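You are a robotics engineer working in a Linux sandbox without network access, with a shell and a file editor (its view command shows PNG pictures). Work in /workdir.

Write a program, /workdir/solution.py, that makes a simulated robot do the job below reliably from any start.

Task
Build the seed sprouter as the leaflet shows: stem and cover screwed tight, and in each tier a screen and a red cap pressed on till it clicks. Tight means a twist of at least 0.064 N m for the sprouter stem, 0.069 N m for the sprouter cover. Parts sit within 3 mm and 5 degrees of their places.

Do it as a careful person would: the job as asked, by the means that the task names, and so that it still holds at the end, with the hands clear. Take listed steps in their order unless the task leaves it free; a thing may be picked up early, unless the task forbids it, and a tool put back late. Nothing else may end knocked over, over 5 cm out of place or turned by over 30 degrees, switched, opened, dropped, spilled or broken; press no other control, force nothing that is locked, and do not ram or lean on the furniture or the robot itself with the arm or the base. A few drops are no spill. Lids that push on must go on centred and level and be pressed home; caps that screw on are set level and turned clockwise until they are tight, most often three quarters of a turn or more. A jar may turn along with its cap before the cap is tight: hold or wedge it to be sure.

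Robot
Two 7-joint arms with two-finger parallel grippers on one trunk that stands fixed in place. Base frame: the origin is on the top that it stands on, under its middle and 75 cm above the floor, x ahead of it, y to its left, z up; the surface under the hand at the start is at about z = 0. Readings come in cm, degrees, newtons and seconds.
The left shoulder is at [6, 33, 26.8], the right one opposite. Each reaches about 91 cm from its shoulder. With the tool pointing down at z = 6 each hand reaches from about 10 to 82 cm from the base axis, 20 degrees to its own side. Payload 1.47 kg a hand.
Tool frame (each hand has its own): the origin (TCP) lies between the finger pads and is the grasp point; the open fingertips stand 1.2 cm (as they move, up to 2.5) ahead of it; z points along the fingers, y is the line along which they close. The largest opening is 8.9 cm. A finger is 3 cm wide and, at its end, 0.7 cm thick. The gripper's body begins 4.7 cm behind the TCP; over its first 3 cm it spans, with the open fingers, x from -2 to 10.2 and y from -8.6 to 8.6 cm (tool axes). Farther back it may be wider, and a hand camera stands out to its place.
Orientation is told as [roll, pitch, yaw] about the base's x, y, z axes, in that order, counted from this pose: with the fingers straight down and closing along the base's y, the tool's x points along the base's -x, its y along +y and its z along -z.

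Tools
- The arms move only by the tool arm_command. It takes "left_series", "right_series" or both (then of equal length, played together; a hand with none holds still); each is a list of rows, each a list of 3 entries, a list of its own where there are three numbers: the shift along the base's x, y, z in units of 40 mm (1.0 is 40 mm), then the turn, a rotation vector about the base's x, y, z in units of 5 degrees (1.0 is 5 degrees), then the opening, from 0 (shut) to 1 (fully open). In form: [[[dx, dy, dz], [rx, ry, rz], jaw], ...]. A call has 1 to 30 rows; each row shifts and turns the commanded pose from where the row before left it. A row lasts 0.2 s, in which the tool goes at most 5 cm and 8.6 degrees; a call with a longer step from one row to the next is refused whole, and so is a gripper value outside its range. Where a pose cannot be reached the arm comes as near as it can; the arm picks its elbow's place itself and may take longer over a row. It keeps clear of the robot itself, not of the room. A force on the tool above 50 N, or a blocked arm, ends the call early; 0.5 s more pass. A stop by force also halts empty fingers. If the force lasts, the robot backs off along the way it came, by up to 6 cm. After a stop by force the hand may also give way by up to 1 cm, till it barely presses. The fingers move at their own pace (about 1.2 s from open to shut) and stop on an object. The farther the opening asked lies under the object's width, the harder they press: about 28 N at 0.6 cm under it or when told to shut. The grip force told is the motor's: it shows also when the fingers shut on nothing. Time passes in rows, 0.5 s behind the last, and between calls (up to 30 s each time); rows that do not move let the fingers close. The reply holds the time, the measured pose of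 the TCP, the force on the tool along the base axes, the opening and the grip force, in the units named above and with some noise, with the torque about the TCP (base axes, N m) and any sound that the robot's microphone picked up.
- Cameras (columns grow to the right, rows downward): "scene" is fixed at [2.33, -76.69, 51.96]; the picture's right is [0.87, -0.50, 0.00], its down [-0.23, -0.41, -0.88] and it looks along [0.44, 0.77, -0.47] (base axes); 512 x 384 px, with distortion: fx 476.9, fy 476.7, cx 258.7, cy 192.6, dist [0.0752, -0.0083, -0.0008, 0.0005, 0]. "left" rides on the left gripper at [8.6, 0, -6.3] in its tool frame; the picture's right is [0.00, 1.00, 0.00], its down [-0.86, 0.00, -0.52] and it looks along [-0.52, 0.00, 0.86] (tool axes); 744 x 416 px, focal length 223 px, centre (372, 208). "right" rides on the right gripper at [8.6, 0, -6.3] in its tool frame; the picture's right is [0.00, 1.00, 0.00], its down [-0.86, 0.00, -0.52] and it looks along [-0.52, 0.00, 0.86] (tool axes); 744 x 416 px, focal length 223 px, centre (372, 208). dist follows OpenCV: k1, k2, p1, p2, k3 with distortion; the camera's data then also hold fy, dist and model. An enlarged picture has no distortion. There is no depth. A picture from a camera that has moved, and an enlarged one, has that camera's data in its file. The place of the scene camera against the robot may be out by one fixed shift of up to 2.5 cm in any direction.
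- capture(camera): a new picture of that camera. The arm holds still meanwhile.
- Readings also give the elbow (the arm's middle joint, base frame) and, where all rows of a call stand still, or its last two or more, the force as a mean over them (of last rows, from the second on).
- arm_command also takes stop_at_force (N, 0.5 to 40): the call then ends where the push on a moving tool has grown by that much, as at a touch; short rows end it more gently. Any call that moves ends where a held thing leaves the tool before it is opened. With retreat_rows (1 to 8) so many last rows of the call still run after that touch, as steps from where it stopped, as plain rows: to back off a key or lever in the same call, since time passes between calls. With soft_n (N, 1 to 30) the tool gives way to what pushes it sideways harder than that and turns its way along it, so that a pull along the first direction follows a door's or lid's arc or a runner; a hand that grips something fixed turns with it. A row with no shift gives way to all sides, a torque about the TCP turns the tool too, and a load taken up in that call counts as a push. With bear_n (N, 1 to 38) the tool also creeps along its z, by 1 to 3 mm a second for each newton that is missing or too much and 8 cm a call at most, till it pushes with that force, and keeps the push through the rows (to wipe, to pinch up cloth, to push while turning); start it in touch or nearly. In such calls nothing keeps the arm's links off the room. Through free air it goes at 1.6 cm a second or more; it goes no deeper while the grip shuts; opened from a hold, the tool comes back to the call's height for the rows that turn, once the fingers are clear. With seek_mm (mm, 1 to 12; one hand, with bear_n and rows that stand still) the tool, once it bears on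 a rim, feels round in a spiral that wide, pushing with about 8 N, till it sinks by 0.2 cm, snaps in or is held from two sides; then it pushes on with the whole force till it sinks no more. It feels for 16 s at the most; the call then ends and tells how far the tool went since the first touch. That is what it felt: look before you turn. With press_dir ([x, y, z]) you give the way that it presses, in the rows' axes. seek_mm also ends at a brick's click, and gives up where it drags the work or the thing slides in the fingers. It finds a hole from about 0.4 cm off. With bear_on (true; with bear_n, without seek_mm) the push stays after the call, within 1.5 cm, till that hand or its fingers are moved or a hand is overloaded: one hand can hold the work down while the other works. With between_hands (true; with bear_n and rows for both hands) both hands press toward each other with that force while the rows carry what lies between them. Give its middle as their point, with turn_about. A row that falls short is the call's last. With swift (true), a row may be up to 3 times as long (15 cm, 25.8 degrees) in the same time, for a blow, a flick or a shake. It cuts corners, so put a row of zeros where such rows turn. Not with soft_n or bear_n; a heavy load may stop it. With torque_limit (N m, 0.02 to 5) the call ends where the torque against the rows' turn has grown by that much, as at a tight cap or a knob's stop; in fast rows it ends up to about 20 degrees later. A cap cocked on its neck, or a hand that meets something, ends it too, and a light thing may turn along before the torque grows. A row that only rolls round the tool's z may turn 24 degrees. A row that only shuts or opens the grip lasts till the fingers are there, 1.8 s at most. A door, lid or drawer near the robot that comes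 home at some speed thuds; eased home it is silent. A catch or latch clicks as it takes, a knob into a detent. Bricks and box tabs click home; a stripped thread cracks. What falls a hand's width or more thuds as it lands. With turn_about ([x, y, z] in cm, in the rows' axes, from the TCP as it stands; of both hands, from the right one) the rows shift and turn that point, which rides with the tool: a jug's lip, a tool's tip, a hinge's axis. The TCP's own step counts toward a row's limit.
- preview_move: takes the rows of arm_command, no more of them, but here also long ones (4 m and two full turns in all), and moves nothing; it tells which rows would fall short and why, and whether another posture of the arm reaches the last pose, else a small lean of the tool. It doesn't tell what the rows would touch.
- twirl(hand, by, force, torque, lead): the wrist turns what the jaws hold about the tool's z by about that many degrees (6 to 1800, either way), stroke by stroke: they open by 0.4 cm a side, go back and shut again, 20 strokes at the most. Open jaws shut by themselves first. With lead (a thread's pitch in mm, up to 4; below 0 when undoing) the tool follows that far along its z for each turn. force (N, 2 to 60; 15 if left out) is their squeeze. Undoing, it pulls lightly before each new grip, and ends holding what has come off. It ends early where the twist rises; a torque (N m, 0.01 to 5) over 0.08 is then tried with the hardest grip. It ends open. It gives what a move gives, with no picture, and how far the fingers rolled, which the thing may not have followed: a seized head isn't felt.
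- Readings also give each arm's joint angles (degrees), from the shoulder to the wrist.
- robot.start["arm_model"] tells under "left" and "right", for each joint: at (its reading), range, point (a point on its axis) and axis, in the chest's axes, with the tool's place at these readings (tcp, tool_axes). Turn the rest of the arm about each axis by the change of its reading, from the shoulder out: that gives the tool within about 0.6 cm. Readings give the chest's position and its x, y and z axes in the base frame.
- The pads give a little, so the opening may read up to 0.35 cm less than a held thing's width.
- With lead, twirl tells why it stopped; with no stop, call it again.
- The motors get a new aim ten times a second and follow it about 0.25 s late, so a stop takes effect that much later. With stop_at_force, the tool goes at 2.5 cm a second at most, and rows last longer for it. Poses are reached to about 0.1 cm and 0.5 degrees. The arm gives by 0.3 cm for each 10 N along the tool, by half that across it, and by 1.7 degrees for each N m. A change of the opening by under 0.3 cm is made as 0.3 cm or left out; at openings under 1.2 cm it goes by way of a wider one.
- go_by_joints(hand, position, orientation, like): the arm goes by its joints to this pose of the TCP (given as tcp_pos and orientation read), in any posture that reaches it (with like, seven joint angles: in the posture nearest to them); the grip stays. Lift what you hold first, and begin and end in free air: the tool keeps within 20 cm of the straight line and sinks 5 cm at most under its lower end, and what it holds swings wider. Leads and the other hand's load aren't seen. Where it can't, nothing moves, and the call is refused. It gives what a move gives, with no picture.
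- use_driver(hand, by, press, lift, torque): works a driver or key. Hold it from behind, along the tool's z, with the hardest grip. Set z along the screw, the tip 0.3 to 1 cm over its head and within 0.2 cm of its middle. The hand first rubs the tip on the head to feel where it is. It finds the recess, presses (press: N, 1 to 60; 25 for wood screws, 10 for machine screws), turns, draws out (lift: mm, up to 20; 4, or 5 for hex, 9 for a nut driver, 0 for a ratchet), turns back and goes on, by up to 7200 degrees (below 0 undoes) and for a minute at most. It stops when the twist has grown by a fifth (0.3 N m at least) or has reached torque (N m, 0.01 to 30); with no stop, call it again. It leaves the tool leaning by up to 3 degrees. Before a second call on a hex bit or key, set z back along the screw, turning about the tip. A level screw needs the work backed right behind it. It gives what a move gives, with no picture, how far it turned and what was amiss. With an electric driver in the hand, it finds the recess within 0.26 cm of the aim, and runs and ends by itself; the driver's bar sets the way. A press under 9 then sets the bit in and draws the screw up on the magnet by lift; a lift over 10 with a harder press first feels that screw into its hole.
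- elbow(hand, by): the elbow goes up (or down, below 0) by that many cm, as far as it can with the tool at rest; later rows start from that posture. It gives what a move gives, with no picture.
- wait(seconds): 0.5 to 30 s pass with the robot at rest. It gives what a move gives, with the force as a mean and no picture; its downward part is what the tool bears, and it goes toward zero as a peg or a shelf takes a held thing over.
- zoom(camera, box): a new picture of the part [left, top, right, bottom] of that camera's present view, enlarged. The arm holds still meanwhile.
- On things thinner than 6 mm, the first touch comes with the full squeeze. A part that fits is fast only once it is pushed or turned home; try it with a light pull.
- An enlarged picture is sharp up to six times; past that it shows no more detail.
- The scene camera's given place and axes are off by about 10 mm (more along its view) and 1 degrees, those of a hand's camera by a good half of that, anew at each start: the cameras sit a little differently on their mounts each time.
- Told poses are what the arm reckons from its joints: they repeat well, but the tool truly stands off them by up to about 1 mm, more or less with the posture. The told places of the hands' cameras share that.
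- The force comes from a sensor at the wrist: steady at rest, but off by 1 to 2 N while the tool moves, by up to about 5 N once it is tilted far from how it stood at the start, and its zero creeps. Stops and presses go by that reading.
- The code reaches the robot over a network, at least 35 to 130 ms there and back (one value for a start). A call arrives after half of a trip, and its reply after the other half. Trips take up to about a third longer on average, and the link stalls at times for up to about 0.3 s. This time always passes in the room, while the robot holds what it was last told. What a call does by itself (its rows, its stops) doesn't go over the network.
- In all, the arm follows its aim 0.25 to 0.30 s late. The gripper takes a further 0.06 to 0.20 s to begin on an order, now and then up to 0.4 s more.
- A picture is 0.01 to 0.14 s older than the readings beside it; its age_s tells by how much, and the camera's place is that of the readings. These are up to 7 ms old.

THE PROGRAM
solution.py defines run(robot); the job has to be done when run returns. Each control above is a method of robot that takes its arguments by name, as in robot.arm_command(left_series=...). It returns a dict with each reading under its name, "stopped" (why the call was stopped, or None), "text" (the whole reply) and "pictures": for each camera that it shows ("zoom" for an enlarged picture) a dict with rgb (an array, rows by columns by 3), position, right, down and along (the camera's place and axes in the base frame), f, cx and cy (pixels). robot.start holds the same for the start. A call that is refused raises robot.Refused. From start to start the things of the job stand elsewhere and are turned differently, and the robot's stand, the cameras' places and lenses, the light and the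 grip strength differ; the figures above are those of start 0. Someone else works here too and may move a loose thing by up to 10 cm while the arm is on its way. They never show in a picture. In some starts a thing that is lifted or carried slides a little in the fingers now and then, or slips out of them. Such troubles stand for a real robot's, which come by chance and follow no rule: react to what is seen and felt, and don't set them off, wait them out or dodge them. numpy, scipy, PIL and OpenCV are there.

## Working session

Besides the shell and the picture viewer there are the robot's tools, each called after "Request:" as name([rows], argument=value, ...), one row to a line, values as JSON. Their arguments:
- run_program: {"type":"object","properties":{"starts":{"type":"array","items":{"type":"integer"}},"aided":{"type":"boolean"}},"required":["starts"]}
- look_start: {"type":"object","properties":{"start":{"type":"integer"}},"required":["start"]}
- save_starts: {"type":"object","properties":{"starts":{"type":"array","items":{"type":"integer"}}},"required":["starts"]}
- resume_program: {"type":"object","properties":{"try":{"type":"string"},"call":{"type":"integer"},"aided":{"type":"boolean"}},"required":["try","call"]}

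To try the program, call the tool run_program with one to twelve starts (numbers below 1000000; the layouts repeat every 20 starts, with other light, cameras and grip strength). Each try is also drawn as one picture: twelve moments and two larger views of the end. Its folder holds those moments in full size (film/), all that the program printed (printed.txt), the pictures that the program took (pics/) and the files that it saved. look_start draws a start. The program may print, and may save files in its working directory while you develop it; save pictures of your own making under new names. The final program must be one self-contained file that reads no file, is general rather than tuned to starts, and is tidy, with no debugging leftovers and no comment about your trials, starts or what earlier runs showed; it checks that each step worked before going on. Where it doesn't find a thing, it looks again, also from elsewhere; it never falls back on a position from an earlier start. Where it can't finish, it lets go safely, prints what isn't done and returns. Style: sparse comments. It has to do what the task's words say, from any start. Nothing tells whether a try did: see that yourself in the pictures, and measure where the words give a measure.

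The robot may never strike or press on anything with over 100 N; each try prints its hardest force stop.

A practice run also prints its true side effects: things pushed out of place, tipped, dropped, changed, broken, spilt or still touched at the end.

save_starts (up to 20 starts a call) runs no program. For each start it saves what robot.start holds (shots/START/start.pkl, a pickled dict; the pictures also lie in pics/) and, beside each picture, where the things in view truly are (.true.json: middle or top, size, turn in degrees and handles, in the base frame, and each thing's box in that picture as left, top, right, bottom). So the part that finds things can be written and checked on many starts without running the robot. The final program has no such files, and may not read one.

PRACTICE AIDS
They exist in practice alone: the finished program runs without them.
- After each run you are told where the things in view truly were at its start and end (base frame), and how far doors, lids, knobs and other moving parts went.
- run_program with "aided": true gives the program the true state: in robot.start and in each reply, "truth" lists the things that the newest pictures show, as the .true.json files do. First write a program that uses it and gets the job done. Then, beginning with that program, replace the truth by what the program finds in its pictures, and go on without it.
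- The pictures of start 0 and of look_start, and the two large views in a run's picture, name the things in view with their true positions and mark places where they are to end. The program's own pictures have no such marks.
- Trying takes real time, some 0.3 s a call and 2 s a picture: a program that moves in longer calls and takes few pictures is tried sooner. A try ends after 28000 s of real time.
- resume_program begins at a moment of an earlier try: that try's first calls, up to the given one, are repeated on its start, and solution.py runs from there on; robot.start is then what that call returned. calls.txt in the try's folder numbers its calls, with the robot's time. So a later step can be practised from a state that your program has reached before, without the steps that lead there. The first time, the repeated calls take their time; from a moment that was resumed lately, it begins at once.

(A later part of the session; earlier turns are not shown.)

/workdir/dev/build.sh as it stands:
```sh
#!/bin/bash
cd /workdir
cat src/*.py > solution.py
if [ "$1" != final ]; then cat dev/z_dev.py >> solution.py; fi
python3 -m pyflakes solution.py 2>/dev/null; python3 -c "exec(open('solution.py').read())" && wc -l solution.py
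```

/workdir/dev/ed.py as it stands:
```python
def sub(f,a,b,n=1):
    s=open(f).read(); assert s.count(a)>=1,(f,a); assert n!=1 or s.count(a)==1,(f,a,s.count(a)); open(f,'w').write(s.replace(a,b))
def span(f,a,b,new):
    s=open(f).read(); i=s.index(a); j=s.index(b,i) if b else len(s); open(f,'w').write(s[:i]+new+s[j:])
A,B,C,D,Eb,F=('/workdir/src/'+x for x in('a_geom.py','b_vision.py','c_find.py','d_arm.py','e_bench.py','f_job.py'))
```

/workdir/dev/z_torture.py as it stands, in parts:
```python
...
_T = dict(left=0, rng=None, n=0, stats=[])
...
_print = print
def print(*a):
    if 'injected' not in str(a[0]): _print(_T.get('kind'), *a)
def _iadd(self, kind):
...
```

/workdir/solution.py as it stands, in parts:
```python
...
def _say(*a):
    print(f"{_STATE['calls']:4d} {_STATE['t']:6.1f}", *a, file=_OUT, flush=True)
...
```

Request:
run_program(starts=[220,221,222,223,224,225], aided=true)

```text
start 220: the program crashed; ended at 4 s after 1 calls; force stops 0; side effects: none; picture: runs/043_start220/film.png
truly, at the start (base frame, cm): sprouter tier middle [47.5, 15.5, 2.4], turned -90.0 degrees; seed screen middle [42.0, -14.3, 2.0], turned -178.0 degrees; sprouter tier middle [51.2, 33.5, 2.4], turned 82.0 degrees; seed screen middle [48.5, -29.8, 2.0], turned -18.0 degrees; sprouter tier middle [27.8, 29.9, 2.4], turned -98.0 degrees; seed screen middle [21.5, -18.8, 1.6], turned 94.0 degrees; sprouter stem middle [49.5, 0.0, 6.0], turned -90.0 degrees; siphon cap middle [22.4, -30.2, 0.8], turned -172.0 degrees; siphon cap middle [23.9, -10.0, 0.8], turned 88.0 degrees; siphon cap middle [50.3, -7.7, 1.7], turned -175.0 degrees; sprouter cover middle [32.5, 15.5, 2.5], turned -90.0 degrees; sprouter work board middle [40.0, 0.0, 1.1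], turned -90.0 degrees; sprouter base middle [35.0, 0.0, 3.0], turned -90.0 degrees; sprouter leaflet middle [68.9, -4.2, 13.3], turned -93.0 degrees; orange t-shirt middle [73.6, 29.3, 3.2], its own corners (two of the hem, then the upper outer ends) [[75.0, 21.1, 0.2], [73.2, 27.9, 0.2], [83.9, 33.9, 0.1], [66.1, 23.6, 0.1]], the middle of its top edge [76.1, 37.0, 0.6], 19% lying open
truly, at the end (base frame, cm): sprouter tier middle [47.5, 15.5, 2.4], turned -90.0 degrees; seed screen middle [42.0, -14.3, 2.0], turned -178.0 degrees; sprouter tier middle [51.2, 33.5, 2.4], turned 82.0 degrees; seed screen middle [48.5, -29.8, 2.0], turned -18.0 degrees; sprouter tier middle [27.8, 29.9, 2.4], turned -98.0 degrees; seed screen middle [21.5, -18.8, 1.6], turned 94.0 degrees; sprouter stem middle [49.5, 0.0, 6.0], turned -90.0 degrees; siphon cap middle [22.4, -30.2, 0.8], turned -172.0 degrees; siphon cap middle [23.9, -10.0, 0.8], turned 88.0 degrees; siphon cap middle [50.3, -7.7, 1.7], turned -175.0 degrees; sprouter cover middle [32.5, 15.5, 2.5], turned -90.0 degrees; sprouter base middle [35.0, 0.0, 3.0], turned -90.0 degrees; sprouter work board middle [40.0, 0.0, 1.1], turned -90.0 degrees; orange t-shirt middle [73.6, 29.3, 3.2], its own corners (two of the hem, then the upper outer ends) [[75.0, 21.1, 0.2], [73.2, 27.9, 0.2], [83.9, 33.9, 0.1], [66.1, 23.6, 0.1]], the middle of its top edge [76.1, 37.0, 0.6], 19% lying open
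  ~~~~~~~~~~~^^^^^^^^^^^^^^^^^^^^^^^^^^^^^^^^^^^^^^^^^^^^^^^^^^^^^^^^^^^^
  File "solution.py", line 770, in travel
    self.swing_to(goal)
    ~~~~~~~~~~~~~^^^^^^
  File "solution.py", line 781, in swing_to
    stopped = self.call("go_by_joints", hand=self.name, position=goal[:3, 3].tolist(),
              ~~~~~~~~~^^^^^^^^^^^^^^^^^^^^^^^^^^^^^^^^^^^^^^^^^^^^^^^^^^^^^^^^^^^^^^^
                        orientation=angles.tolist(), like=like)["stopped"]
                        ^^^^^^^^^^^^^^^^^^^^^^^^^^^^^^^^^^^^^^^
  File "solution.py", line 1576, in _dcall
    _say(" ", self.name[0], control[:5], n, opts or '', self.reading('tcp_pos'), self.reading('orientation'), 'F', self.reading('contact_force'), 'w', self.width, *(['T', self.reading('torque')] if 'bear_n' in k else []),
    ~~~~^^^^^^^^^^^^^^^^^^^^^^^^^^^^^^^^^^^^^^^^^^^^^^^^^^^^^^^^^^^^^^^^^^^^^^^^^^^^^^^^^^^^^^^^^^^^^^^^^^^^^^^^^^^^^^^^^^^^^^^^^^^^^^^^^^^^^^^^^^^^^^^^^^^^^^^^^^^^^^^^^^^^^^^^^^^^^^^^^^^^^^^^^^^^^^^^^^^^^^^^^^^^^^^^^^^^^
         *(['q', self.reading('joint angles').round()] if control == 'go_by_joints' else []), *(['>>', _re.sub(r'stopped in row (\d+) .\w+ hand.: the force on the tool changed by as much.*?tool got', r'TOUCH\1', ' | '.join(extra))] if extra else []))
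         ^^^^^^^^^^^^^^^^^^^^^^^^^^^^^^^^^^^^^^^^^^^^^^^^^^^^^^^^^^^^^^^^^^^^^^^^^^^^^^^^^^^^^^^^^^^^^^^^^^^^^^^^^^^^^^^^^^^^^^^^^^^^^^^^^^^^^^^^^^^^^^^^^^^^^^^^^^^^^^^^^^^^^^^^^^^^^^^^^^^^^^^^^^^^^^^^^^^^^^^^^^^^^^^^^^^^^^^^^^^^^^^^^^^^^^^^^^^^^^^^^
  File "solution.py", line 1562, in _say
    print(f"{_STATE['calls']:4d} {_STATE['t']:6.1f}", *a, file=_OUT, flush=True)
    ~~~~~^^^^^^^^^^^^^^^^^^^^^^^^^^^^^^^^^^^^^^^^^^^^^^^^^^^^^^^^^^^^^^^^^^^^^^^
TypeError: print() got an unexpected keyword argument 'file'

During handling of the above exception, another exception occurred:

Traceback (most recent call last):
  File "solution.py", line 1647, in run
    _say('EXC', _tb.format_exc()); print(_tb.format_exc()[-300:])
    ~~~~^^^^^^^^^^^^^^^^^^^^^^^^^
  File "solution.py", line 1562, in _say
    print(f"{_STATE['calls']:4d} {_STATE['t']:6.1f}", *a, file=_OUT, flush=True)
    ~~~~~^^^^^^^^^^^^^^^^^^^^^^^^^^^^^^^^^^^^^^^^^^^^^^^^^^^^^^^^^^^^^^^^^^^^^^^
TypeError: print() got an unexpected keyword argument 'file'

start 221: the program crashed; ended at 4 s after 1 calls; force stops 0; side effects: none; picture: runs/043_start221/film.png
truly, at the start (base frame, cm): sprouter tier middle [49.6, 11.3, 2.4], turned 109.0 degrees; seed screen middle [49.9, -15.4, 2.0], turned -172.0 degrees; sprouter tier middle [54.5, 26.4, 2.4], turned -99.0 degrees; seed screen middle [47.5, -28.5, 2.0], turned -90.0 degrees; sprouter tier middle [28.0, 29.9, 2.4], turned 124.0 degrees; seed screen middle [33.2, -18.5, 2.0], turned -135.0 degrees; sprouter stem middle [49.5, 0.0, 6.0], turned -90.0 degrees; siphon cap middle [22.2, -23.7, 0.8], turned 96.0 degrees; siphon cap middle [20.9, -2.8, 0.8], turned -172.0 degrees; siphon cap middle [57.7, -28.8, 0.8], turned 44.0 degrees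; sprouter cover middle [32.5, 15.5, 2.5], turned -90.0 degrees; sprouter base middle [35.0, 0.0, 3.0], turned -90.0 degrees; sprouter work board middle [40.0, 0.0, 1.1], turned -90.0 degrees; sprouter leaflet middle [67.5, -4.0, 13.3], turned -90.0 degrees
truly, at the end (base frame, cm): sprouter tier middle [49.6, 11.3, 2.4], turned 109.0 degrees; seed screen middle [49.9, -15.4, 2.0], turned -172.0 degrees; sprouter tier middle [54.5, 26.4, 2.4], turned -99.0 degrees; seed screen middle [47.5, -28.5, 2.0], turned -90.0 degrees; sprouter tier middle [28.0, 29.9, 2.4], turned 124.0 degrees; seed screen middle [33.2, -18.5, 2.0], turned -135.0 degrees; sprouter stem middle [49.5, 0.0, 6.0], turned -90.0 degrees; siphon cap middle [22.2, -23.7, 0.8], turned 96.0 degrees; siphon cap middle [20.9, -2.8, 0.8], turned -172.0 degrees; siphon cap middle [57.7, -28.8, 0.8], turned 44.0 degrees; sprouter cover middle [32.5, 15.5, 2.5], turned -90.0 degrees; sprouter base middle [35.0, 0.0, 3.0], turned -90.0 degrees; sprouter work board middle [40.0, 0.0, 1.1], turned -90.0 degrees
  ~~~~~~~~~~~^^^^^^^^^^^^^^^^^^^^^^^^^^^^^^^^^^^^^^^^^^^^^^^^^^^^^^^^^^^^
  File "solution.py", line 770, in travel
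    self.swing_to(goal)
    ~~~~~~~~~~~~~^^^^^^
  File "solution.py", line 781, in swing_to
    stopped = self.call("go_by_joints", hand=self.name, position=goal[:3, 3].tolist(),
              ~~~~~~~~~^^^^^^^^^^^^^^^^^^^^^^^^^^^^^^^^^^^^^^^^^^^^^^^^^^^^^^^^^^^^^^^
                        orientation=angles.tolist(), like=like)["stopped"]
                        ^^^^^^^^^^^^^^^^^^^^^^^^^^^^^^^^^^^^^^^
  File "solution.py", line 1576, in _dcall
    _say(" ", self.name[0], control[:5], n, opts or '', self.reading('tcp_pos'), self.reading('orientation'), 'F', self.reading('contact_force'), 'w', self.width, *(['T', self.reading('torque')] if 'bear_n' in k else []),
    ~~~~^^^^^^^^^^^^^^^^^^^^^^^^^^^^^^^^^^^^^^^^^^^^^^^^^^^^^^^^^^^^^^^^^^^^^^^^^^^^^^^^^^^^^^^^^^^^^^^^^^^^^^^^^^^^^^^^^^^^^^^^^^^^^^^^^^^^^^^^^^^^^^^^^^^^^^^^^^^^^^^^^^^^^^^^^^^^^^^^^^^^^^^^^^^^^^^^^^^^^^^^^^^^^^^^^^^^^
         *(['q', self.reading('joint angles').round()] if control == 'go_by_joints' else []), *(['>>', _re.sub(r'stopped in row (\d+) .\w+ hand.: the force on the tool changed by as much.*?tool got', r'TOUCH\1', ' | '.join(extra))] if extra else []))
         ^^^^^^^^^^^^^^^^^^^^^^^^^^^^^^^^^^^^^^^^^^^^^^^^^^^^^^^^^^^^^^^^^^^^^^^^^^^^^^^^^^^^^^^^^^^^^^^^^^^^^^^^^^^^^^^^^^^^^^^^^^^^^^^^^^^^^^^^^^^^^^^^^^^^^^^^^^^^^^^^^^^^^^^^^^^^^^^^^^^^^^^^^^^^^^^^^^^^^^^^^^^^^^^^^^^^^^^^^^^^^^^^^^^^^^^^^^^^^^^^^
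  File "solution.py", line 1562, in _say
    print(f"{_STATE['calls']:4d} {_STATE['t']:6.1f}", *a, file=_OUT, flush=True)
    ~~~~~^^^^^^^^^^^^^^^^^^^^^^^^^^^^^^^^^^^^^^^^^^^^^^^^^^^^^^^^^^^^^^^^^^^^^^^
TypeError: print() got an unexpected keyword argument 'file'

During handling of the above exception, another exception occurred:

Traceback (most recent call last):
  File "solution.py", line 1647, in run
    _say('EXC', _tb.format_exc()); print(_tb.format_exc()[-300:])
    ~~~~^^^^^^^^^^^^^^^^^^^^^^^^^
  File "solution.py", line 1562, in _say
    print(f"{_STATE['calls']:4d} {_STATE['t']:6.1f}", *a, file=_OUT, flush=True)
    ~~~~~^^^^^^^^^^^^^^^^^^^^^^^^^^^^^^^^^^^^^^^^^^^^^^^^^^^^^^^^^^^^^^^^^^^^^^^
TypeError: print() got an unexpected keyword argument 'file'

start 222: the program crashed; ended at 4 s after 1 calls; force stops 0; side effects: none; picture: runs/043_start222/film.png
truly, at the start (base frame, cm): sprouter tier middle [41.5, 15.5, 2.4], turned -139.0 degrees; seed screen middle [45.6, -16.0, 2.0], turned -108.0 degrees; sprouter tier middle [47.0, 32.3, 2.4], turned 93.0 degrees; seed screen middle [47.5, -28.5, 2.0], turned -90.0 degrees; sprouter tier middle [33.0, 30.0, 2.4], turned -90.0 degrees; seed screen middle [25.3, -17.4, 2.0], turned 52.0 degrees; sprouter stem middle [49.5, 0.0, 6.0], turned -90.0 degrees; siphon cap middle [23.2, -29.9, 0.8], turned 164.0 degrees; siphon cap middle [23.6, 1.7, 0.8], turned 50.0 degrees; siphon cap middle [50.8, -6.8, 1.7], turned -153.0 degrees; sprouter cover middle [22.1, 15.6, 2.2], turned -88.0 degrees; sprouter base middle [35.0, 0.0, 3.0], turned -90.0 degrees; sprouter work board middle [40.0, 0.0, 1.1], turned -90.0 degrees; sprouter leaflet middle [67.5, -4.0, 13.3], turned -90.0 degrees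; orange t-shirt middle [73.6, 29.3, 3.2], its own corners (two of the hem, then the upper outer ends) [[75.0, 21.1, 0.2], [73.2, 27.9, 0.2], [83.9, 33.9, 0.1], [66.1, 23.6, 0.1]], the middle of its top edge [76.1, 37.0, 0.6], 19% lying open
truly, at the end (base frame, cm): sprouter tier middle [41.5, 15.5, 2.4], turned -139.0 degrees; seed screen middle [45.6, -16.0, 2.0], turned -108.0 degrees; sprouter tier middle [47.0, 32.3, 2.4], turned 93.0 degrees; seed screen middle [47.5, -28.5, 2.0], turned -90.0 degrees; sprouter tier middle [33.0, 30.0, 2.4], turned -90.0 degrees; seed screen middle [25.3, -17.4, 2.0], turned 52.0 degrees; sprouter stem middle [49.5, 0.0, 6.0], turned -90.0 degrees; siphon cap middle [23.2, -29.9, 0.8], turned 164.0 degrees; siphon cap middle [23.6, 1.7, 0.8], turned 50.0 degrees; siphon cap middle [50.8, -6.8, 1.7], turned -153.0 degrees; sprouter cover middle [22.1, 15.6, 2.2], turned -88.0 degrees; orange t-shirt middle [73.6, 29.3, 3.2], its own corners (two of the hem, then the upper outer ends) [[75.0, 21.1, 0.2], [73.2, 27.9, 0.2], [83.9, 33.9, 0.1], [66.1, 23.6, 0.1]], the middle of its top edge [76.1, 37.0, 0.6], 19% lying open
  ~~~~~~~~~~~^^^^^^^^^^^^^^^^^^^^^^^^^^^^^^^^^^^^^^^^^^^^^^^^^^^^^^^^^^^^
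  File "solution.py", line 770, in travel
    self.swing_to(goal)
    ~~~~~~~~~~~~~^^^^^^
  File "solution.py", line 781, in swing_to
    stopped = self.call("go_by_joints", hand=self.name, position=goal[:3, 3].tolist(),
              ~~~~~~~~~^^^^^^^^^^^^^^^^^^^^^^^^^^^^^^^^^^^^^^^^^^^^^^^^^^^^^^^^^^^^^^^
                        orientation=angles.tolist(), like=like)["stopped"]
                        ^^^^^^^^^^^^^^^^^^^^^^^^^^^^^^^^^^^^^^^
  File "solution.py", line 1576, in _dcall
    _say(" ", self.name[0], control[:5], n, opts or '', self.reading('tcp_pos'), self.reading('orientation'), 'F', self.reading('contact_force'), 'w', self.width, *(['T', self.reading('torque')] if 'bear_n' in k else []),
    ~~~~^^^^^^^^^^^^^^^^^^^^^^^^^^^^^^^^^^^^^^^^^^^^^^^^^^^^^^^^^^^^^^^^^^^^^^^^^^^^^^^^^^^^^^^^^^^^^^^^^^^^^^^^^^^^^^^^^^^^^^^^^^^^^^^^^^^^^^^^^^^^^^^^^^^^^^^^^^^^^^^^^^^^^^^^^^^^^^^^^^^^^^^^^^^^^^^^^^^^^^^^^^^^^^^^^^^^^
         *(['q', self.reading('joint angles').round()] if control == 'go_by_joints' else []), *(['>>', _re.sub(r'stopped in row (\d+) .\w+ hand.: the force on the tool changed by as much.*?tool got', r'TOUCH\1', ' | '.join(extra))] if extra else []))
         ^^^^^^^^^^^^^^^^^^^^^^^^^^^^^^^^^^^^^^^^^^^^^^^^^^^^^^^^^^^^^^^^^^^^^^^^^^^^^^^^^^^^^^^^^^^^^^^^^^^^^^^^^^^^^^^^^^^^^^^^^^^^^^^^^^^^^^^^^^^^^^^^^^^^^^^^^^^^^^^^^^^^^^^^^^^^^^^^^^^^^^^^^^^^^^^^^^^^^^^^^^^^^^^^^^^^^^^^^^^^^^^^^^^^^^^^^^^^^^^^^
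  File "solution.py", line 1562, in _say
    print(f"{_STATE['calls']:4d} {_STATE['t']:6.1f}", *a, file=_OUT, flush=True)
    ~~~~~^^^^^^^^^^^^^^^^^^^^^^^^^^^^^^^^^^^^^^^^^^^^^^^^^^^^^^^^^^^^^^^^^^^^^^^
TypeError: print() got an unexpected keyword argument 'file'

During handling of the above exception, another exception occurred:

Traceback (most recent call last):
  File "solution.py", line 1647, in run
    _say('EXC', _tb.format_exc()); print(_tb.format_exc()[-300:])
    ~~~~^^^^^^^^^^^^^^^^^^^^^^^^^
  File "solution.py", line 1562, in _say
    print(f"{_STATE['calls']:4d} {_STATE['t']:6.1f}", *a, file=_OUT, flush=True)
    ~~~~~^^^^^^^^^^^^^^^^^^^^^^^^^^^^^^^^^^^^^^^^^^^^^^^^^^^^^^^^^^^^^^^^^^^^^^^
TypeError: print() got an unexpected keyword argument 'file'

start 223: the program crashed; ended at 4 s after 1 calls; force stops 0; side effects: none; picture: runs/043_start223/film.png
truly, at the start (base frame, cm): sprouter tier middle [49.0, 8.7, 2.4], turned 98.0 degrees; seed screen middle [49.6, -10.4, 2.0], turned 71.0 degrees; sprouter tier middle [47.7, 32.3, 2.4], turned -170.0 degrees; seed screen middle [49.5, -28.9, 2.0], turned -131.0 degrees; sprouter tier middle [23.7, 32.6, 2.2], turned -87.0 degrees; seed screen middle [33.0, -28.5, 2.0], turned -90.0 degrees; sprouter stem middle [49.5, 0.0, 6.0], turned -90.0 degrees; siphon cap middle [30.3, -18.9, 1.7], turned 124.0 degrees; siphon cap middle [21.9, -11.7, 0.8], turned -49.0 degrees; siphon cap middle [39.6, -9.4, 1.7], turned 134.0 degrees; sprouter cover middle [32.5, 15.5, 2.5], turned -90.0 degrees; sprouter work board middle [40.0, 0.0, 1.1], turned -90.0 degrees; sprouter base middle [35.0, 0.0, 3.0], turned -90.0 degrees; sprouter leaflet middle [67.5, -4.0, 13.3], turned -90.0 degrees
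truly, at the end (base frame, cm): sprouter tier middle [49.0, 8.7, 2.4], turned 98.0 degrees; seed screen middle [49.6, -10.4, 2.0], turned 71.0 degrees; sprouter tier middle [47.7, 32.3, 2.4], turned -170.0 degrees; seed screen middle [49.5, -28.9, 2.0], turned -131.0 degrees; sprouter tier middle [23.7, 32.6, 2.2], turned -87.0 degrees; seed screen middle [33.0, -28.5, 2.0], turned -90.0 degrees; sprouter stem middle [49.5, 0.0, 6.0], turned -90.0 degrees; siphon cap middle [30.3, -18.9, 1.7], turned 124.0 degrees; siphon cap middle [21.9, -11.7, 0.8], turned -49.0 degrees; siphon cap middle [39.6, -9.4, 1.7], turned 134.0 degrees; sprouter cover middle [32.5, 15.5, 2.5], turned -90.0 degrees
  ~~~~~~~~~~~^^^^^^^^^^^^^^^^^^^^^^^^^^^^^^^^^^^^^^^^^^^^^^^^^^^^^^^^^^^^
  File "solution.py", line 770, in travel
    self.swing_to(goal)
    ~~~~~~~~~~~~~^^^^^^
  File "solution.py", line 781, in swing_to
    stopped = self.call("go_by_joints", hand=self.name, position=goal[:3, 3].tolist(),
              ~~~~~~~~~^^^^^^^^^^^^^^^^^^^^^^^^^^^^^^^^^^^^^^^^^^^^^^^^^^^^^^^^^^^^^^^
                        orientation=angles.tolist(), like=like)["stopped"]
                        ^^^^^^^^^^^^^^^^^^^^^^^^^^^^^^^^^^^^^^^
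  File "solution.py", line 1576, in _dcall
    _say(" ", self.name[0], control[:5], n, opts or '', self.reading('tcp_pos'), self.reading('orientation'), 'F', self.reading('contact_force'), 'w', self.width, *(['T', self.reading('torque')] if 'bear_n' in k else []),
    ~~~~^^^^^^^^^^^^^^^^^^^^^^^^^^^^^^^^^^^^^^^^^^^^^^^^^^^^^^^^^^^^^^^^^^^^^^^^^^^^^^^^^^^^^^^^^^^^^^^^^^^^^^^^^^^^^^^^^^^^^^^^^^^^^^^^^^^^^^^^^^^^^^^^^^^^^^^^^^^^^^^^^^^^^^^^^^^^^^^^^^^^^^^^^^^^^^^^^^^^^^^^^^^^^^^^^^^^^
         *(['q', self.reading('joint angles').round()] if control == 'go_by_joints' else []), *(['>>', _re.sub(r'stopped in row (\d+) .\w+ hand.: the force on the tool changed by as much.*?tool got', r'TOUCH\1', ' | '.join(extra))] if extra else []))
         ^^^^^^^^^^^^^^^^^^^^^^^^^^^^^^^^^^^^^^^^^^^^^^^^^^^^^^^^^^^^^^^^^^^^^^^^^^^^^^^^^^^^^^^^^^^^^^^^^^^^^^^^^^^^^^^^^^^^^^^^^^^^^^^^^^^^^^^^^^^^^^^^^^^^^^^^^^^^^^^^^^^^^^^^^^^^^^^^^^^^^^^^^^^^^^^^^^^^^^^^^^^^^^^^^^^^^^^^^^^^^^^^^^^^^^^^^^^^^^^^^
  File "solution.py", line 1562, in _say
    print(f"{_STATE['calls']:4d} {_STATE['t']:6.1f}", *a, file=_OUT, flush=True)
    ~~~~~^^^^^^^^^^^^^^^^^^^^^^^^^^^^^^^^^^^^^^^^^^^^^^^^^^^^^^^^^^^^^^^^^^^^^^^
TypeError: print() got an unexpected keyword argument 'file'

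During handling of the above exception, another exception occurred:

Traceback (most recent call last):
  File "solution.py", line 1647, in run
    _say('EXC', _tb.format_exc()); print(_tb.format_exc()[-300:])
    ~~~~^^^^^^^^^^^^^^^^^^^^^^^^^
  File "solution.py", line 1562, in _say
    print(f"{_STATE['calls']:4d} {_STATE['t']:6.1f}", *a, file=_OUT, flush=True)
    ~~~~~^^^^^^^^^^^^^^^^^^^^^^^^^^^^^^^^^^^^^^^^^^^^^^^^^^^^^^^^^^^^^^^^^^^^^^^
TypeError: print() got an unexpected keyword argument 'file'

start 224: the program crashed; ended at 4 s after 1 calls; force stops 0; side effects: none; picture: runs/043_start224/film.png
truly, at the start (base frame, cm): sprouter tier middle [43.5, 16.7, 2.4], turned -80.0 degrees; seed screen middle [42.5, -15.0, 2.0], turned -90.0 degrees; sprouter tier middle [42.3, 33.6, 2.4], turned -148.0 degrees; seed screen middle [42.9, -27.4, 2.0], turned -105.0 degrees; sprouter tier middle [28.0, 30.0, 2.4], turned -90.0 degrees; seed screen middle [21.9, -28.1, 2.0], turned 70.0 degrees; sprouter stem middle [44.5, 0.0, 6.0], turned -90.0 degrees; siphon cap middle [15.0, 3.3, 0.8], turned -48.0 degrees; siphon cap middle [15.0, -17.7, 0.8], turned 7.0 degrees; siphon cap middle [30.3, -19.6, 1.7], turned 146.0 degrees; sprouter cover middle [27.5, 15.5, 2.5], turned -90.0 degrees; sprouter base middle [30.0, 0.0, 3.0], turned -90.0 degrees; sprouter work board middle [35.0, 0.0, 1.1], turned -90.0 degrees; sprouter leaflet middle [63.8, -4.0, 13.3], turned -90.0 degrees; orange t-shirt middle [68.6, 29.3, 3.2], its own corners (two of the hem, then the upper outer ends) [[69.9, 21.1, 0.2], [68.2, 27.9, 0.2], [78.9, 34.0, 0.1], [61.1, 23.6, 0.1]], the middle of its top edge [71.1, 37.0, 0.6], 19% lying open
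truly, at the end (base frame, cm): sprouter tier middle [43.5, 16.7, 2.4], turned -80.0 degrees; seed screen middle [42.5, -15.0, 2.0], turned -90.0 degrees; sprouter tier middle [42.3, 33.6, 2.4], turned -148.0 degrees; seed screen middle [42.9, -27.4, 2.0], turned -105.0 degrees; sprouter tier middle [28.0, 30.0, 2.4], turned -90.0 degrees; seed screen middle [21.9, -28.1, 2.0], turned 70.0 degrees; sprouter stem middle [44.5, 0.0, 6.0], turned -90.0 degrees; siphon cap middle [15.0, 3.3, 0.8], turned -48.0 degrees; siphon cap middle [15.0, -17.7, 0.8], turned 7.0 degrees; siphon cap middle [30.3, -19.6, 1.7], turned 146.0 degrees; sprouter cover middle [27.5, 15.5, 2.5], turned -90.0 degrees; orange t-shirt middle [68.6, 29.3, 3.2], its own corners (two of the hem, then the upper outer ends) [[69.9, 21.1, 0.2], [68.2, 27.9, 0.2], [78.9, 34.0, 0.1], [61.1, 23.6, 0.1]], the middle of its top edge [71.1, 37.0, 0.6], 19% lying open
  ~~~~~~~~~~~^^^^^^^^^^^^^^^^^^^^^^^^^^^^^^^^^^^^^^^^^^^^^^^^^^^^^^^^^^^^
  File "solution.py", line 770, in travel
    self.swing_to(goal)
    ~~~~~~~~~~~~~^^^^^^
  File "solution.py", line 781, in swing_to
    stopped = self.call("go_by_joints", hand=self.name, position=goal[:3, 3].tolist(),
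              ~~~~~~~~~^^^^^^^^^^^^^^^^^^^^^^^^^^^^^^^^^^^^^^^^^^^^^^^^^^^^^^^^^^^^^^^
                        orientation=angles.tolist(), like=like)["stopped"]
                        ^^^^^^^^^^^^^^^^^^^^^^^^^^^^^^^^^^^^^^^
  File "solution.py", line 1576, in _dcall
    _say(" ", self.name[0], control[:5], n, opts or '', self.reading('tcp_pos'), self.reading('orientation'), 'F', self.reading('contact_force'), 'w', self.width, *(['T', self.reading('torque')] if 'bear_n' in k else []),
    ~~~~^^^^^^^^^^^^^^^^^^^^^^^^^^^^^^^^^^^^^^^^^^^^^^^^^^^^^^^^^^^^^^^^^^^^^^^^^^^^^^^^^^^^^^^^^^^^^^^^^^^^^^^^^^^^^^^^^^^^^^^^^^^^^^^^^^^^^^^^^^^^^^^^^^^^^^^^^^^^^^^^^^^^^^^^^^^^^^^^^^^^^^^^^^^^^^^^^^^^^^^^^^^^^^^^^^^^^
         *(['q', self.reading('joint angles').round()] if control == 'go_by_joints' else []), *(['>>', _re.sub(r'stopped in row (\d+) .\w+ hand.: the force on the tool changed by as much.*?tool got', r'TOUCH\1', ' | '.join(extra))] if extra else []))
         ^^^^^^^^^^^^^^^^^^^^^^^^^^^^^^^^^^^^^^^^^^^^^^^^^^^^^^^^^^^^^^^^^^^^^^^^^^^^^^^^^^^^^^^^^^^^^^^^^^^^^^^^^^^^^^^^^^^^^^^^^^^^^^^^^^^^^^^^^^^^^^^^^^^^^^^^^^^^^^^^^^^^^^^^^^^^^^^^^^^^^^^^^^^^^^^^^^^^^^^^^^^^^^^^^^^^^^^^^^^^^^^^^^^^^^^^^^^^^^^^^
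  File "solution.py", line 1562, in _say
    print(f"{_STATE['calls']:4d} {_STATE['t']:6.1f}", *a, file=_OUT, flush=True)
    ~~~~~^^^^^^^^^^^^^^^^^^^^^^^^^^^^^^^^^^^^^^^^^^^^^^^^^^^^^^^^^^^^^^^^^^^^^^^
TypeError: print() got an unexpected keyword argument 'file'

During handling of the above exception, another exception occurred:

Traceback (most recent call last):
  File "solution.py", line 1647, in run
    _say('EXC', _tb.format_exc()); print(_tb.format_exc()[-300:])
    ~~~~^^^^^^^^^^^^^^^^^^^^^^^^^
  File "solution.py", line 1562, in _say
    print(f"{_STATE['calls']:4d} {_STATE['t']:6.1f}", *a, file=_OUT, flush=True)
    ~~~~~^^^^^^^^^^^^^^^^^^^^^^^^^^^^^^^^^^^^^^^^^^^^^^^^^^^^^^^^^^^^^^^^^^^^^^^
TypeError: print() got an unexpected keyword argument 'file'

start 225: the program crashed; ended at 4 s after 1 calls; force stops 0; side effects: none; picture: runs/043_start225/film.png
truly, at the start (base frame, cm): sprouter tier middle [47.5, 15.5, 2.4], turned -90.0 degrees; seed screen middle [47.5, -15.0, 2.0], turned -90.0 degrees; sprouter tier middle [49.4, 33.4, 2.4], turned 155.0 degrees; seed screen middle [48.8, -30.2, 2.0], turned 14.0 degrees; sprouter tier middle [31.3, 24.6, 2.4], turned 138.0 degrees; seed screen middle [30.4, -30.8, 2.0], turned -132.0 degrees; sprouter stem middle [49.5, 0.0, 6.0], turned -90.0 degrees; siphon cap middle [27.1, -15.3, 1.7], turned -118.0 degrees; siphon cap middle [21.2, -9.8, 0.8], turned -122.0 degrees; siphon cap middle [48.3, -3.4, 1.7], turned 137.0 degrees; sprouter cover middle [19.9, 5.1, 2.0], turned 75.0 degrees; sprouter base middle [35.0, 0.0, 3.0], turned -90.0 degrees; sprouter work board middle [40.0, 0.0, 1.1], turned -90.0 degrees; sprouter leaflet middle [67.5, -4.0, 13.3], turned -90.0 degrees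; orange t-shirt middle [73.6, 29.3, 3.2], its own corners (two of the hem, then the upper outer ends) [[75.0, 21.1, 0.2], [73.2, 27.9, 0.2], [83.9, 33.9, 0.1], [66.1, 23.6, 0.1]], the middle of its top edge [76.1, 37.0, 0.6], 19% lying open
truly, at the end (base frame, cm): sprouter tier middle [47.5, 15.5, 2.4], turned -90.0 degrees; seed screen middle [47.5, -15.0, 2.0], turned -90.0 degrees; sprouter tier middle [49.4, 33.4, 2.4], turned 155.0 degrees; seed screen middle [48.8, -30.2, 2.0], turned 14.0 degrees; sprouter tier middle [31.3, 24.6, 2.4], turned 138.0 degrees; seed screen middle [30.4, -30.8, 2.0], turned -132.0 degrees; sprouter stem middle [49.5, 0.0, 6.0], turned -90.0 degrees; siphon cap middle [27.1, -15.3, 1.7], turned -118.0 degrees; siphon cap middle [21.2, -9.8, 0.8], turned -122.0 degrees; siphon cap middle [48.3, -3.4, 1.7], turned 137.0 degrees; sprouter cover middle [19.9, 5.1, 2.0], turned 75.0 degrees; sprouter base middle [35.0, 0.0, 3.0], turned -90.0 degrees; sprouter work board middle [40.0, 0.0, 1.1], turned -90.0 degrees; orange t-shirt middle [73.6, 29.3, 3.2], its own corners (two of the hem, then the upper outer ends) [[75.0, 21.1, 0.2], [73.2, 27.9, 0.2], [83.9, 33.9, 0.1], [66.1, 23.6, 0.1]], the middle of its top edge [76.1, 37.0, 0.6], 19% lying open
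  ~~~~~~~~~~~^^^^^^^^^^^^^^^^^^^^^^^^^^^^^^^^^^^^^^^^^^^^^^^^^^^^^^^^^^^^
  File "solution.py", line 770, in travel
    self.swing_to(goal)
    ~~~~~~~~~~~~~^^^^^^
  File "solution.py", line 781, in swing_to
    stopped = self.call("go_by_joints", hand=self.name, position=goal[:3, 3].tolist(),
              ~~~~~~~~~^^^^^^^^^^^^^^^^^^^^^^^^^^^^^^^^^^^^^^^^^^^^^^^^^^^^^^^^^^^^^^^
                        orientation=angles.tolist(), like=like)["stopped"]
                        ^^^^^^^^^^^^^^^^^^^^^^^^^^^^^^^^^^^^^^^
  File "solution.py", line 1576, in _dcall
    _say(" ", self.name[0], control[:5], n, opts or '', self.reading('tcp_pos'), self.reading('orientation'), 'F', self.reading('contact_force'), 'w', self.width, *(['T', self.reading('torque')] if 'bear_n' in k else []),
    ~~~~^^^^^^^^^^^^^^^^^^^^^^^^^^^^^^^^^^^^^^^^^^^^^^^^^^^^^^^^^^^^^^^^^^^^^^^^^^^^^^^^^^^^^^^^^^^^^^^^^^^^^^^^^^^^^^^^^^^^^^^^^^^^^^^^^^^^^^^^^^^^^^^^^^^^^^^^^^^^^^^^^^^^^^^^^^^^^^^^^^^^^^^^^^^^^^^^^^^^^^^^^^^^^^^^^^^^^
         *(['q', self.reading('joint angles').round()] if control == 'go_by_joints' else []), *(['>>', _re.sub(r'stopped in row (\d+) .\w+ hand.: the force on the tool changed by as much.*?tool got', r'TOUCH\1', ' | '.join(extra))] if extra else []))
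         ^^^^^^^^^^^^^^^^^^^^^^^^^^^^^^^^^^^^^^^^^^^^^^^^^^^^^^^^^^^^^^^^^^^^^^^^^^^^^^^^^^^^^^^^^^^^^^^^^^^^^^^^^^^^^^^^^^^^^^^^^^^^^^^^^^^^^^^^^^^^^^^^^^^^^^^^^^^^^^^^^^^^^^^^^^^^^^^^^^^^^^^^^^^^^^^^^^^^^^^^^^^^^^^^^^^^^^^^^^^^^^^^^^^^^^^^^^^^^^^^^
  File "solution.py", line 1562, in _say
    print(f"{_STATE['calls']:4d} {_STATE['t']:6.1f}", *a, file=_OUT, flush=True)
    ~~~~~^^^^^^^^^^^^^^^^^^^^^^^^^^^^^^^^^^^^^^^^^^^^^^^^^^^^^^^^^^^^^^^^^^^^^^^
TypeError: print() got an unexpected keyword argument 'file'

During handling of the above exception, another exception occurred:

Traceback (most recent call last):
  File "solution.py", line 1647, in run
    _say('EXC', _tb.format_exc()); print(_tb.format_exc()[-300:])
    ~~~~^^^^^^^^^^^^^^^^^^^^^^^^^
  File "solution.py", line 1562, in _say
    print(f"{_STATE['calls']:4d} {_STATE['t']:6.1f}", *a, file=_OUT, flush=True)
    ~~~~~^^^^^^^^^^^^^^^^^^^^^^^^^^^^^^^^^^^^^^^^^^^^^^^^^^^^^^^^^^^^^^^^^^^^^^^
TypeError: print() got an unexpected keyword argument 'file'
```

```bash
cd /workdir && python3 - <<'E'
exec(open('dev/ed.py').read())
sub('dev/z_torture.py','''def print(*a):
    if 'injected' not in str(a[0]): _print(_T.get('kind'), *a)''','''def print(*a, **k):
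    if k: _print(*a, **k)
    elif 'injected' not in str(a[0]): _print(_T.get('kind'), *a); _say('PRINT', *a)''')
E
dev/build.sh && cat dev/z_torture.py >> solution.py && echo "CHANCE, STOP_AFTER, DROPS = 0.7, 11, dict(stem=2, tier=1, screen=1, cap=3, cover=2)" >> solution.py && python3 -c "
exec(open('solution.py').read())
_say('x',1); print('y')"
```

```text
1650 solution.py
None y
```

Request:
run_program(starts=[220,221,222,223,224,225], aided=true)

```text
start 220: the program ran to its end; ended at 1821 s after 891 calls; force stops 0; side effects: none; picture: runs/044_start220/film.png
truly, at the start (base frame, cm): sprouter tier middle [47.5, 15.5, 2.4], turned -90.0 degrees; seed screen middle [42.0, -14.3, 2.0], turned -178.0 degrees; sprouter tier middle [51.2, 33.5, 2.4], turned 82.0 degrees; seed screen middle [48.5, -29.8, 2.0], turned -18.0 degrees; sprouter tier middle [27.8, 29.9, 2.4], turned -98.0 degrees; seed screen middle [21.5, -18.8, 1.6], turned 94.0 degrees; sprouter stem middle [49.5, 0.0, 6.0], turned -90.0 degrees; siphon cap middle [22.4, -30.2, 0.8], turned -172.0 degrees; siphon cap middle [23.9, -10.0, 0.8], turned 88.0 degrees; siphon cap middle [50.3, -7.7, 1.7], turned -175.0 degrees; sprouter cover middle [32.5, 15.5, 2.5], turned -90.0 degrees; sprouter work board middle [40.0, 0.0, 1.1], turned -90.0 degrees; sprouter base middle [35.0, 0.0, 3.0], turned -90.0 degrees; sprouter leaflet middle [68.9, -4.2, 13.3], turned -93.0 degrees; orange t-shirt middle [73.6, 29.3, 3.2], its own corners (two of the hem, then the upper outer ends) [[75.0, 21.1, 0.2], [73.2, 27.9, 0.2], [83.9, 33.9, 0.1], [66.1, 23.6, 0.1]], the middle of its top edge [76.1, 37.0, 0.6], 19% lying open
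truly, at the end (base frame, cm): sprouter tier middle [35.1, -0.2, 5.4], turned -89.0 degrees; seed screen middle [35.2, -0.2, 5.3], turned -92.0 degrees; sprouter tier middle [35.1, -0.2, 11.4], turned -89.0 degrees; seed screen middle [35.1, -0.2, 11.3], turned -88.0 degrees; sprouter tier middle [35.1, -0.2, 8.4], turned -91.0 degrees; seed screen middle [35.2, -0.3, 8.3], turned -91.0 degrees; sprouter stem middle [35.1, -0.2, 9.0], turned -49.0 degrees; siphon cap middle [31.5, -0.1, 8.5], turned -156.0 degrees; siphon cap middle [57.8, 3.4, 0.8], turned -22.0 degrees; siphon cap middle [31.5, -0.2, 5.5], turned -26.0 degrees; sprouter cover middle [32.5, 15.5, 2.5], turned -90.0 degrees
9cap Looking again: no loose cap was found.
9cap Looking again: no loose cap was found.
9cap Looking again: no loose cap was found.
9cap Looking again: no loose cap was found.
9cap Looking again: no loose cap was found.
9cap Looking again: no loose cap was found.
9cap Looking again: no loose cap was found.
9cap Looking again: no loose cap was found.
9cap Looking again: no loose cap was found.
drops 11 Stopped: the cap could not be fitted. Not fitted: cap, cover.
drops 11 calls 891 pics 245 cpu 189 t 1820.6

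start 221: the program ran to its end; ended at 1435 s after 686 calls; force stops 0; side effects: sp siphon1 on the floor; picture: runs/044_start221/film.png
truly, at the start (base frame, cm): sprouter tier middle [49.6, 11.3, 2.4], turned 109.0 degrees; seed screen middle [49.9, -15.4, 2.0], turned -172.0 degrees; sprouter tier middle [54.5, 26.4, 2.4], turned -99.0 degrees; seed screen middle [47.5, -28.5, 2.0], turned -90.0 degrees; sprouter tier middle [28.0, 29.9, 2.4], turned 124.0 degrees; seed screen middle [33.2, -18.5, 2.0], turned -135.0 degrees; sprouter stem middle [49.5, 0.0, 6.0], turned -90.0 degrees; siphon cap middle [22.2, -23.7, 0.8], turned 96.0 degrees; siphon cap middle [20.9, -2.8, 0.8], turned -172.0 degrees; siphon cap middle [57.7, -28.8, 0.8], turned 44.0 degrees; sprouter cover middle [32.5, 15.5, 2.5], turned -90.0 degrees; sprouter base middle [35.0, 0.0, 3.0], turned -90.0 degrees; sprouter work board middle [40.0, 0.0, 1.1], turned -90.0 degrees; sprouter leaflet middle [67.5, -4.0, 13.3], turned -90.0 degrees
truly, at the end (base frame, cm): sprouter tier middle [35.2, 0.1, 5.4], turned -88.0 degrees; seed screen middle [35.3, 0.3, 8.3], turned -90.0 degrees; sprouter tier middle [54.5, 26.4, 2.4], turned -99.0 degrees; seed screen middle [47.5, -28.5, 2.0], turned -90.0 degrees; sprouter tier middle [35.2, 0.2, 8.4], turned -90.0 degrees; seed screen middle [35.3, 0.2, 5.3], turned -88.0 degrees; sprouter stem middle [35.2, 0.1, 9.0], turned -132.0 degrees; siphon cap middle [31.6, 0.0, 5.5], turned 121.0 degrees; siphon cap middle [67.4, -27.9, 0.8], turned -84.0 degrees; sprouter cover middle [32.5, 15.5, 2.5], turned -90.0 degrees
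6cap Looking again: the right arm fell short of its aim.
6cap Looking again: the right arm fell short of its aim.
6cap Looking again: no loose cap was found.
6cap Looking again: no loose cap was found.
6cap Looking again: no loose cap was found.
6cap Looking again: no loose cap was found.
drops 10 Stopped: the cap could not be fitted. Not fitted: cap, tier, screen, cap, cover.
drops 10 calls 686 pics 186 cpu 178 t 1435.4

start 222: the program ran to its end; ended at 2004 s after 935 calls; force stops 0; side effects: none; picture: runs/044_start222/film.png
truly, at the start (base frame, cm): sprouter tier middle [41.5, 15.5, 2.4], turned -139.0 degrees; seed screen middle [45.6, -16.0, 2.0], turned -108.0 degrees; sprouter tier middle [47.0, 32.3, 2.4], turned 93.0 degrees; seed screen middle [47.5, -28.5, 2.0], turned -90.0 degrees; sprouter tier middle [33.0, 30.0, 2.4], turned -90.0 degrees; seed screen middle [25.3, -17.4, 2.0], turned 52.0 degrees; sprouter stem middle [49.5, 0.0, 6.0], turned -90.0 degrees; siphon cap middle [23.2, -29.9, 0.8], turned 164.0 degrees; siphon cap middle [23.6, 1.7, 0.8], turned 50.0 degrees; siphon cap middle [50.8, -6.8, 1.7], turned -153.0 degrees; sprouter cover middle [22.1, 15.6, 2.2], turned -88.0 degrees; sprouter base middle [35.0, 0.0, 3.0], turned -90.0 degrees; sprouter work board middle [40.0, 0.0, 1.1], turned -90.0 degrees; sprouter leaflet middle [67.5, -4.0, 13.3], turned -90.0 degrees; orange t-shirt middle [73.6, 29.3, 3.2], its own corners (two of the hem, then the upper outer ends) [[75.0, 21.1, 0.2], [73.2, 27.9, 0.2], [83.9, 33.9, 0.1], [66.1, 23.6, 0.1]], the middle of its top edge [76.1, 37.0, 0.6], 19% lying open
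truly, at the end (base frame, cm): sprouter tier middle [35.2, -0.1, 5.4], turned -92.0 degrees; seed screen middle [35.2, -0.1, 5.3], turned -93.0 degrees; sprouter tier middle [35.2, -0.1, 11.4], turned -88.0 degrees; seed screen middle [35.2, -0.1, 11.3], turned -88.0 degrees; sprouter tier middle [35.2, -0.1, 8.4], turned -91.0 degrees; seed screen middle [35.1, -0.1, 8.3], turned -90.0 degrees; sprouter stem middle [35.1, -0.1, 9.0], turned -75.0 degrees; siphon cap middle [12.9, -27.9, 0.8], turned 129.0 degrees; siphon cap middle [31.6, -0.1, 8.5], turned 154.0 degrees; siphon cap middle [31.6, 0.1, 5.5], turned 96.0 degrees; sprouter cover middle [22.2, 15.6, 2.1], turned -88.0 degrees
3cap Looking again: the cap is not where it was expected.
9cap Looking again: no way to grasp the cap was found.
9cap Looking again: no way to grasp the cap was found.
9cap Looking again: no way to grasp the cap was found.
9cap Looking again: no way to grasp the cap was found.
9cap Looking again: no way to grasp the cap was found.
9cap Looking again: no way to grasp the cap was found.
9cap Looking again: no way to grasp the cap was found.
9cap Looking again: no way to grasp the cap was found.
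drops 13 Stopped: the cap could not be fitted. Not fitted: cap, cover.
drops 13 calls 935 pics 238 cpu 233 t 2003.5

start 223: the program ran to its end; ended at 382 s after 171 calls; force stops 0; side effects: none; picture: runs/044_start223/film.png
truly, at the start (base frame, cm): sprouter tier middle [49.0, 8.7, 2.4], turned 98.0 degrees; seed screen middle [49.6, -10.4, 2.0], turned 71.0 degrees; sprouter tier middle [47.7, 32.3, 2.4], turned -170.0 degrees; seed screen middle [49.5, -28.9, 2.0], turned -131.0 degrees; sprouter tier middle [23.7, 32.6, 2.2], turned -87.0 degrees; seed screen middle [33.0, -28.5, 2.0], turned -90.0 degrees; sprouter stem middle [49.5, 0.0, 6.0], turned -90.0 degrees; siphon cap middle [30.3, -18.9, 1.7], turned 124.0 degrees; siphon cap middle [21.9, -11.7, 0.8], turned -49.0 degrees; siphon cap middle [39.6, -9.4, 1.7], turned 134.0 degrees; sprouter cover middle [32.5, 15.5, 2.5], turned -90.0 degrees; sprouter work board middle [40.0, 0.0, 1.1], turned -90.0 degrees; sprouter base middle [35.0, 0.0, 3.0], turned -90.0 degrees; sprouter leaflet middle [67.5, -4.0, 13.3], turned -90.0 degrees
truly, at the end (base frame, cm): sprouter tier middle [49.0, 8.7, 2.4], turned 98.0 degrees; seed screen middle [49.6, -10.4, 2.0], turned 71.0 degrees; sprouter tier middle [47.7, 32.3, 2.4], turned -170.0 degrees; seed screen middle [49.5, -28.9, 2.0], turned -131.0 degrees; sprouter tier middle [23.7, 32.6, 2.2], turned -87.0 degrees; seed screen middle [33.0, -28.5, 2.0], turned -90.0 degrees; sprouter stem middle [56.9, -2.3, 0.7], turned 3.0 degrees; siphon cap middle [30.2, -18.8, 1.7], turned 125.0 degrees; siphon cap middle [21.9, -11.7, 0.8], turned -49.0 degrees; siphon cap middle [39.5, -9.3, 1.7], turned 133.0 degrees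; sprouter cover middle [32.5, 15.5, 2.5], turned -90.0 degrees
0stem Looking again: no way to grasp the stem was found.
0stem Looking again: no way to grasp the stem was found.
0stem Looking again: no way to grasp the stem was found.
0stem Looking again: no way to grasp the stem was found.
0stem Looking again: no way to grasp the stem was found.
0stem Looking again: no way to grasp the stem was found.
0stem Looking again: no way to grasp the stem was found.
drops 1 Stopped: the stem could not be fitted. Not fitted: stem, tier, screen, cap, tier, screen, cap, tier, screen, cap, cover.
drops 1 calls 171 pics 71 cpu 120 t 382.1

start 224: the program ran to its end; ended at 1258 s after 635 calls; force stops 0; side effects: none; picture: runs/044_start224/film.png
truly, at the start (base frame, cm): sprouter tier middle [43.5, 16.7, 2.4], turned -80.0 degrees; seed screen middle [42.5, -15.0, 2.0], turned -90.0 degrees; sprouter tier middle [42.3, 33.6, 2.4], turned -148.0 degrees; seed screen middle [42.9, -27.4, 2.0], turned -105.0 degrees; sprouter tier middle [28.0, 30.0, 2.4], turned -90.0 degrees; seed screen middle [21.9, -28.1, 2.0], turned 70.0 degrees; sprouter stem middle [44.5, 0.0, 6.0], turned -90.0 degrees; siphon cap middle [15.0, 3.3, 0.8], turned -48.0 degrees; siphon cap middle [15.0, -17.7, 0.8], turned 7.0 degrees; siphon cap middle [30.3, -19.6, 1.7], turned 146.0 degrees; sprouter cover middle [27.5, 15.5, 2.5], turned -90.0 degrees; sprouter base middle [30.0, 0.0, 3.0], turned -90.0 degrees; sprouter work board middle [35.0, 0.0, 1.1], turned -90.0 degrees; sprouter leaflet middle [63.8, -4.0, 13.3], turned -90.0 degrees; orange t-shirt middle [68.6, 29.3, 3.2], its own corners (two of the hem, then the upper outer ends) [[69.9, 21.1, 0.2],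 [68.2, 27.9, 0.2], [78.9, 34.0, 0.1], [61.1, 23.6, 0.1]], the middle of its top edge [71.1, 37.0, 0.6], 19% lying open
truly, at the end (base frame, cm): sprouter tier middle [30.0, -0.1, 5.4], turned -88.0 degrees; seed screen middle [30.1, -0.1, 5.3], turned -88.0 degrees; sprouter tier middle [42.3, 33.6, 2.4], turned -148.0 degrees; seed screen middle [42.9, -27.4, 2.0], turned -105.0 degrees; sprouter tier middle [30.0, -0.1, 8.4], turned -91.0 degrees; seed screen middle [30.1, 0.0, 8.3], turned -91.0 degrees; sprouter stem middle [30.0, -0.1, 9.0], turned -54.0 degrees; siphon cap middle [6.5, -4.0, 0.8], turned -21.0 degrees; siphon cap middle [7.8, -10.4, 0.8], turned -112.0 degrees; sprouter cover middle [27.5, 15.5, 2.5], turned -90.0 degrees
truly, parts that move: salad spinner crank turns from 0 (shut) to 360 (open) degrees: 0 at the start, 0 to 0 on the way, 0 at the end
6cap Looking again: the cap is not where it was expected.
6cap Looking again: no loose cap was found.
6cap Looking again: the cap is not where it was expected.
6cap Looking again: the cap is not where it was expected.
6cap Looking again: no loose cap was found.
6cap Looking again: no loose cap was found.
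6cap Looking again: the cap is not where it was expected.
drops 9 Stopped: the cap could not be fitted. Not fitted: cap, tier, screen, cap, cover.
drops 9 calls 635 pics 187 cpu 135 t 1257.9

start 225: the program ran to its end; ended at 1411 s after 678 calls; force stops 1, the hardest at 50 N; side effects: none; picture: runs/044_start225/film.png
truly, at the start (base frame, cm): sprouter tier middle [47.5, 15.5, 2.4], turned -90.0 degrees; seed screen middle [47.5, -15.0, 2.0], turned -90.0 degrees; sprouter tier middle [49.4, 33.4, 2.4], turned 155.0 degrees; seed screen middle [48.8, -30.2, 2.0], turned 14.0 degrees; sprouter tier middle [31.3, 24.6, 2.4], turned 138.0 degrees; seed screen middle [30.4, -30.8, 2.0], turned -132.0 degrees; sprouter stem middle [49.5, 0.0, 6.0], turned -90.0 degrees; siphon cap middle [27.1, -15.3, 1.7], turned -118.0 degrees; siphon cap middle [21.2, -9.8, 0.8], turned -122.0 degrees; siphon cap middle [48.3, -3.4, 1.7], turned 137.0 degrees; sprouter cover middle [19.9, 5.1, 2.0], turned 75.0 degrees; sprouter base middle [35.0, 0.0, 3.0], turned -90.0 degrees; sprouter work board middle [40.0, 0.0, 1.1], turned -90.0 degrees; sprouter leaflet middle [67.5, -4.0, 13.3], turned -90.0 degrees; orange t-shirt middle [73.6, 29.3, 3.2], its own corners (two of the hem, then the upper outer ends) [[75.0, 21.1, 0.2], [73.2, 27.9, 0.2], [83.9, 33.9, 0.1], [66.1, 23.6, 0.1]], the middle of its top edge [76.1, 37.0, 0.6], 19% lying open
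truly, at the end (base frame, cm): sprouter tier middle [35.1, 0.0, 5.4], turned -90.0 degrees; seed screen middle [35.1, 0.0, 5.3], turned -89.0 degrees; sprouter tier middle [49.4, 33.4, 2.4], turned 155.0 degrees; seed screen middle [48.8, -30.2, 2.0], turned 14.0 degrees; sprouter tier middle [35.1, 0.1, 8.4], turned -88.0 degrees; seed screen middle [35.1, 0.0, 8.3], turned -89.0 degrees; sprouter stem middle [35.1, 0.0, 9.0], turned -136.0 degrees; siphon cap middle [31.5, 0.0, 5.5], turned -65.0 degrees; siphon cap middle [10.0, 1.1, 0.8], turned -60.0 degrees; siphon cap middle [57.2, 13.2, 0.8], turned 97.0 degrees; sprouter cover middle [19.9, 5.1, 2.0], turned 75.0 degrees
6cap Looking again: the fingers did not close on the cap.
6cap Looking again: the fingers did not close on the cap.
6cap Looking again: the fingers did not close on the cap.
6cap Looking again: the fingers did not close on the cap.
6cap Looking again: the fingers did not close on the cap.
6cap Looking again: the fingers did not close on the cap.
6cap Looking again: the fingers did not close on the cap.
6cap Looking again: the fingers did not close on the cap.
drops 5 Stopped: the cap could not be fitted. Not fitted: cap, tier, screen, cap, cover.
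drops 5 calls 678 pics 189 cpu 167 t 1411.0
```

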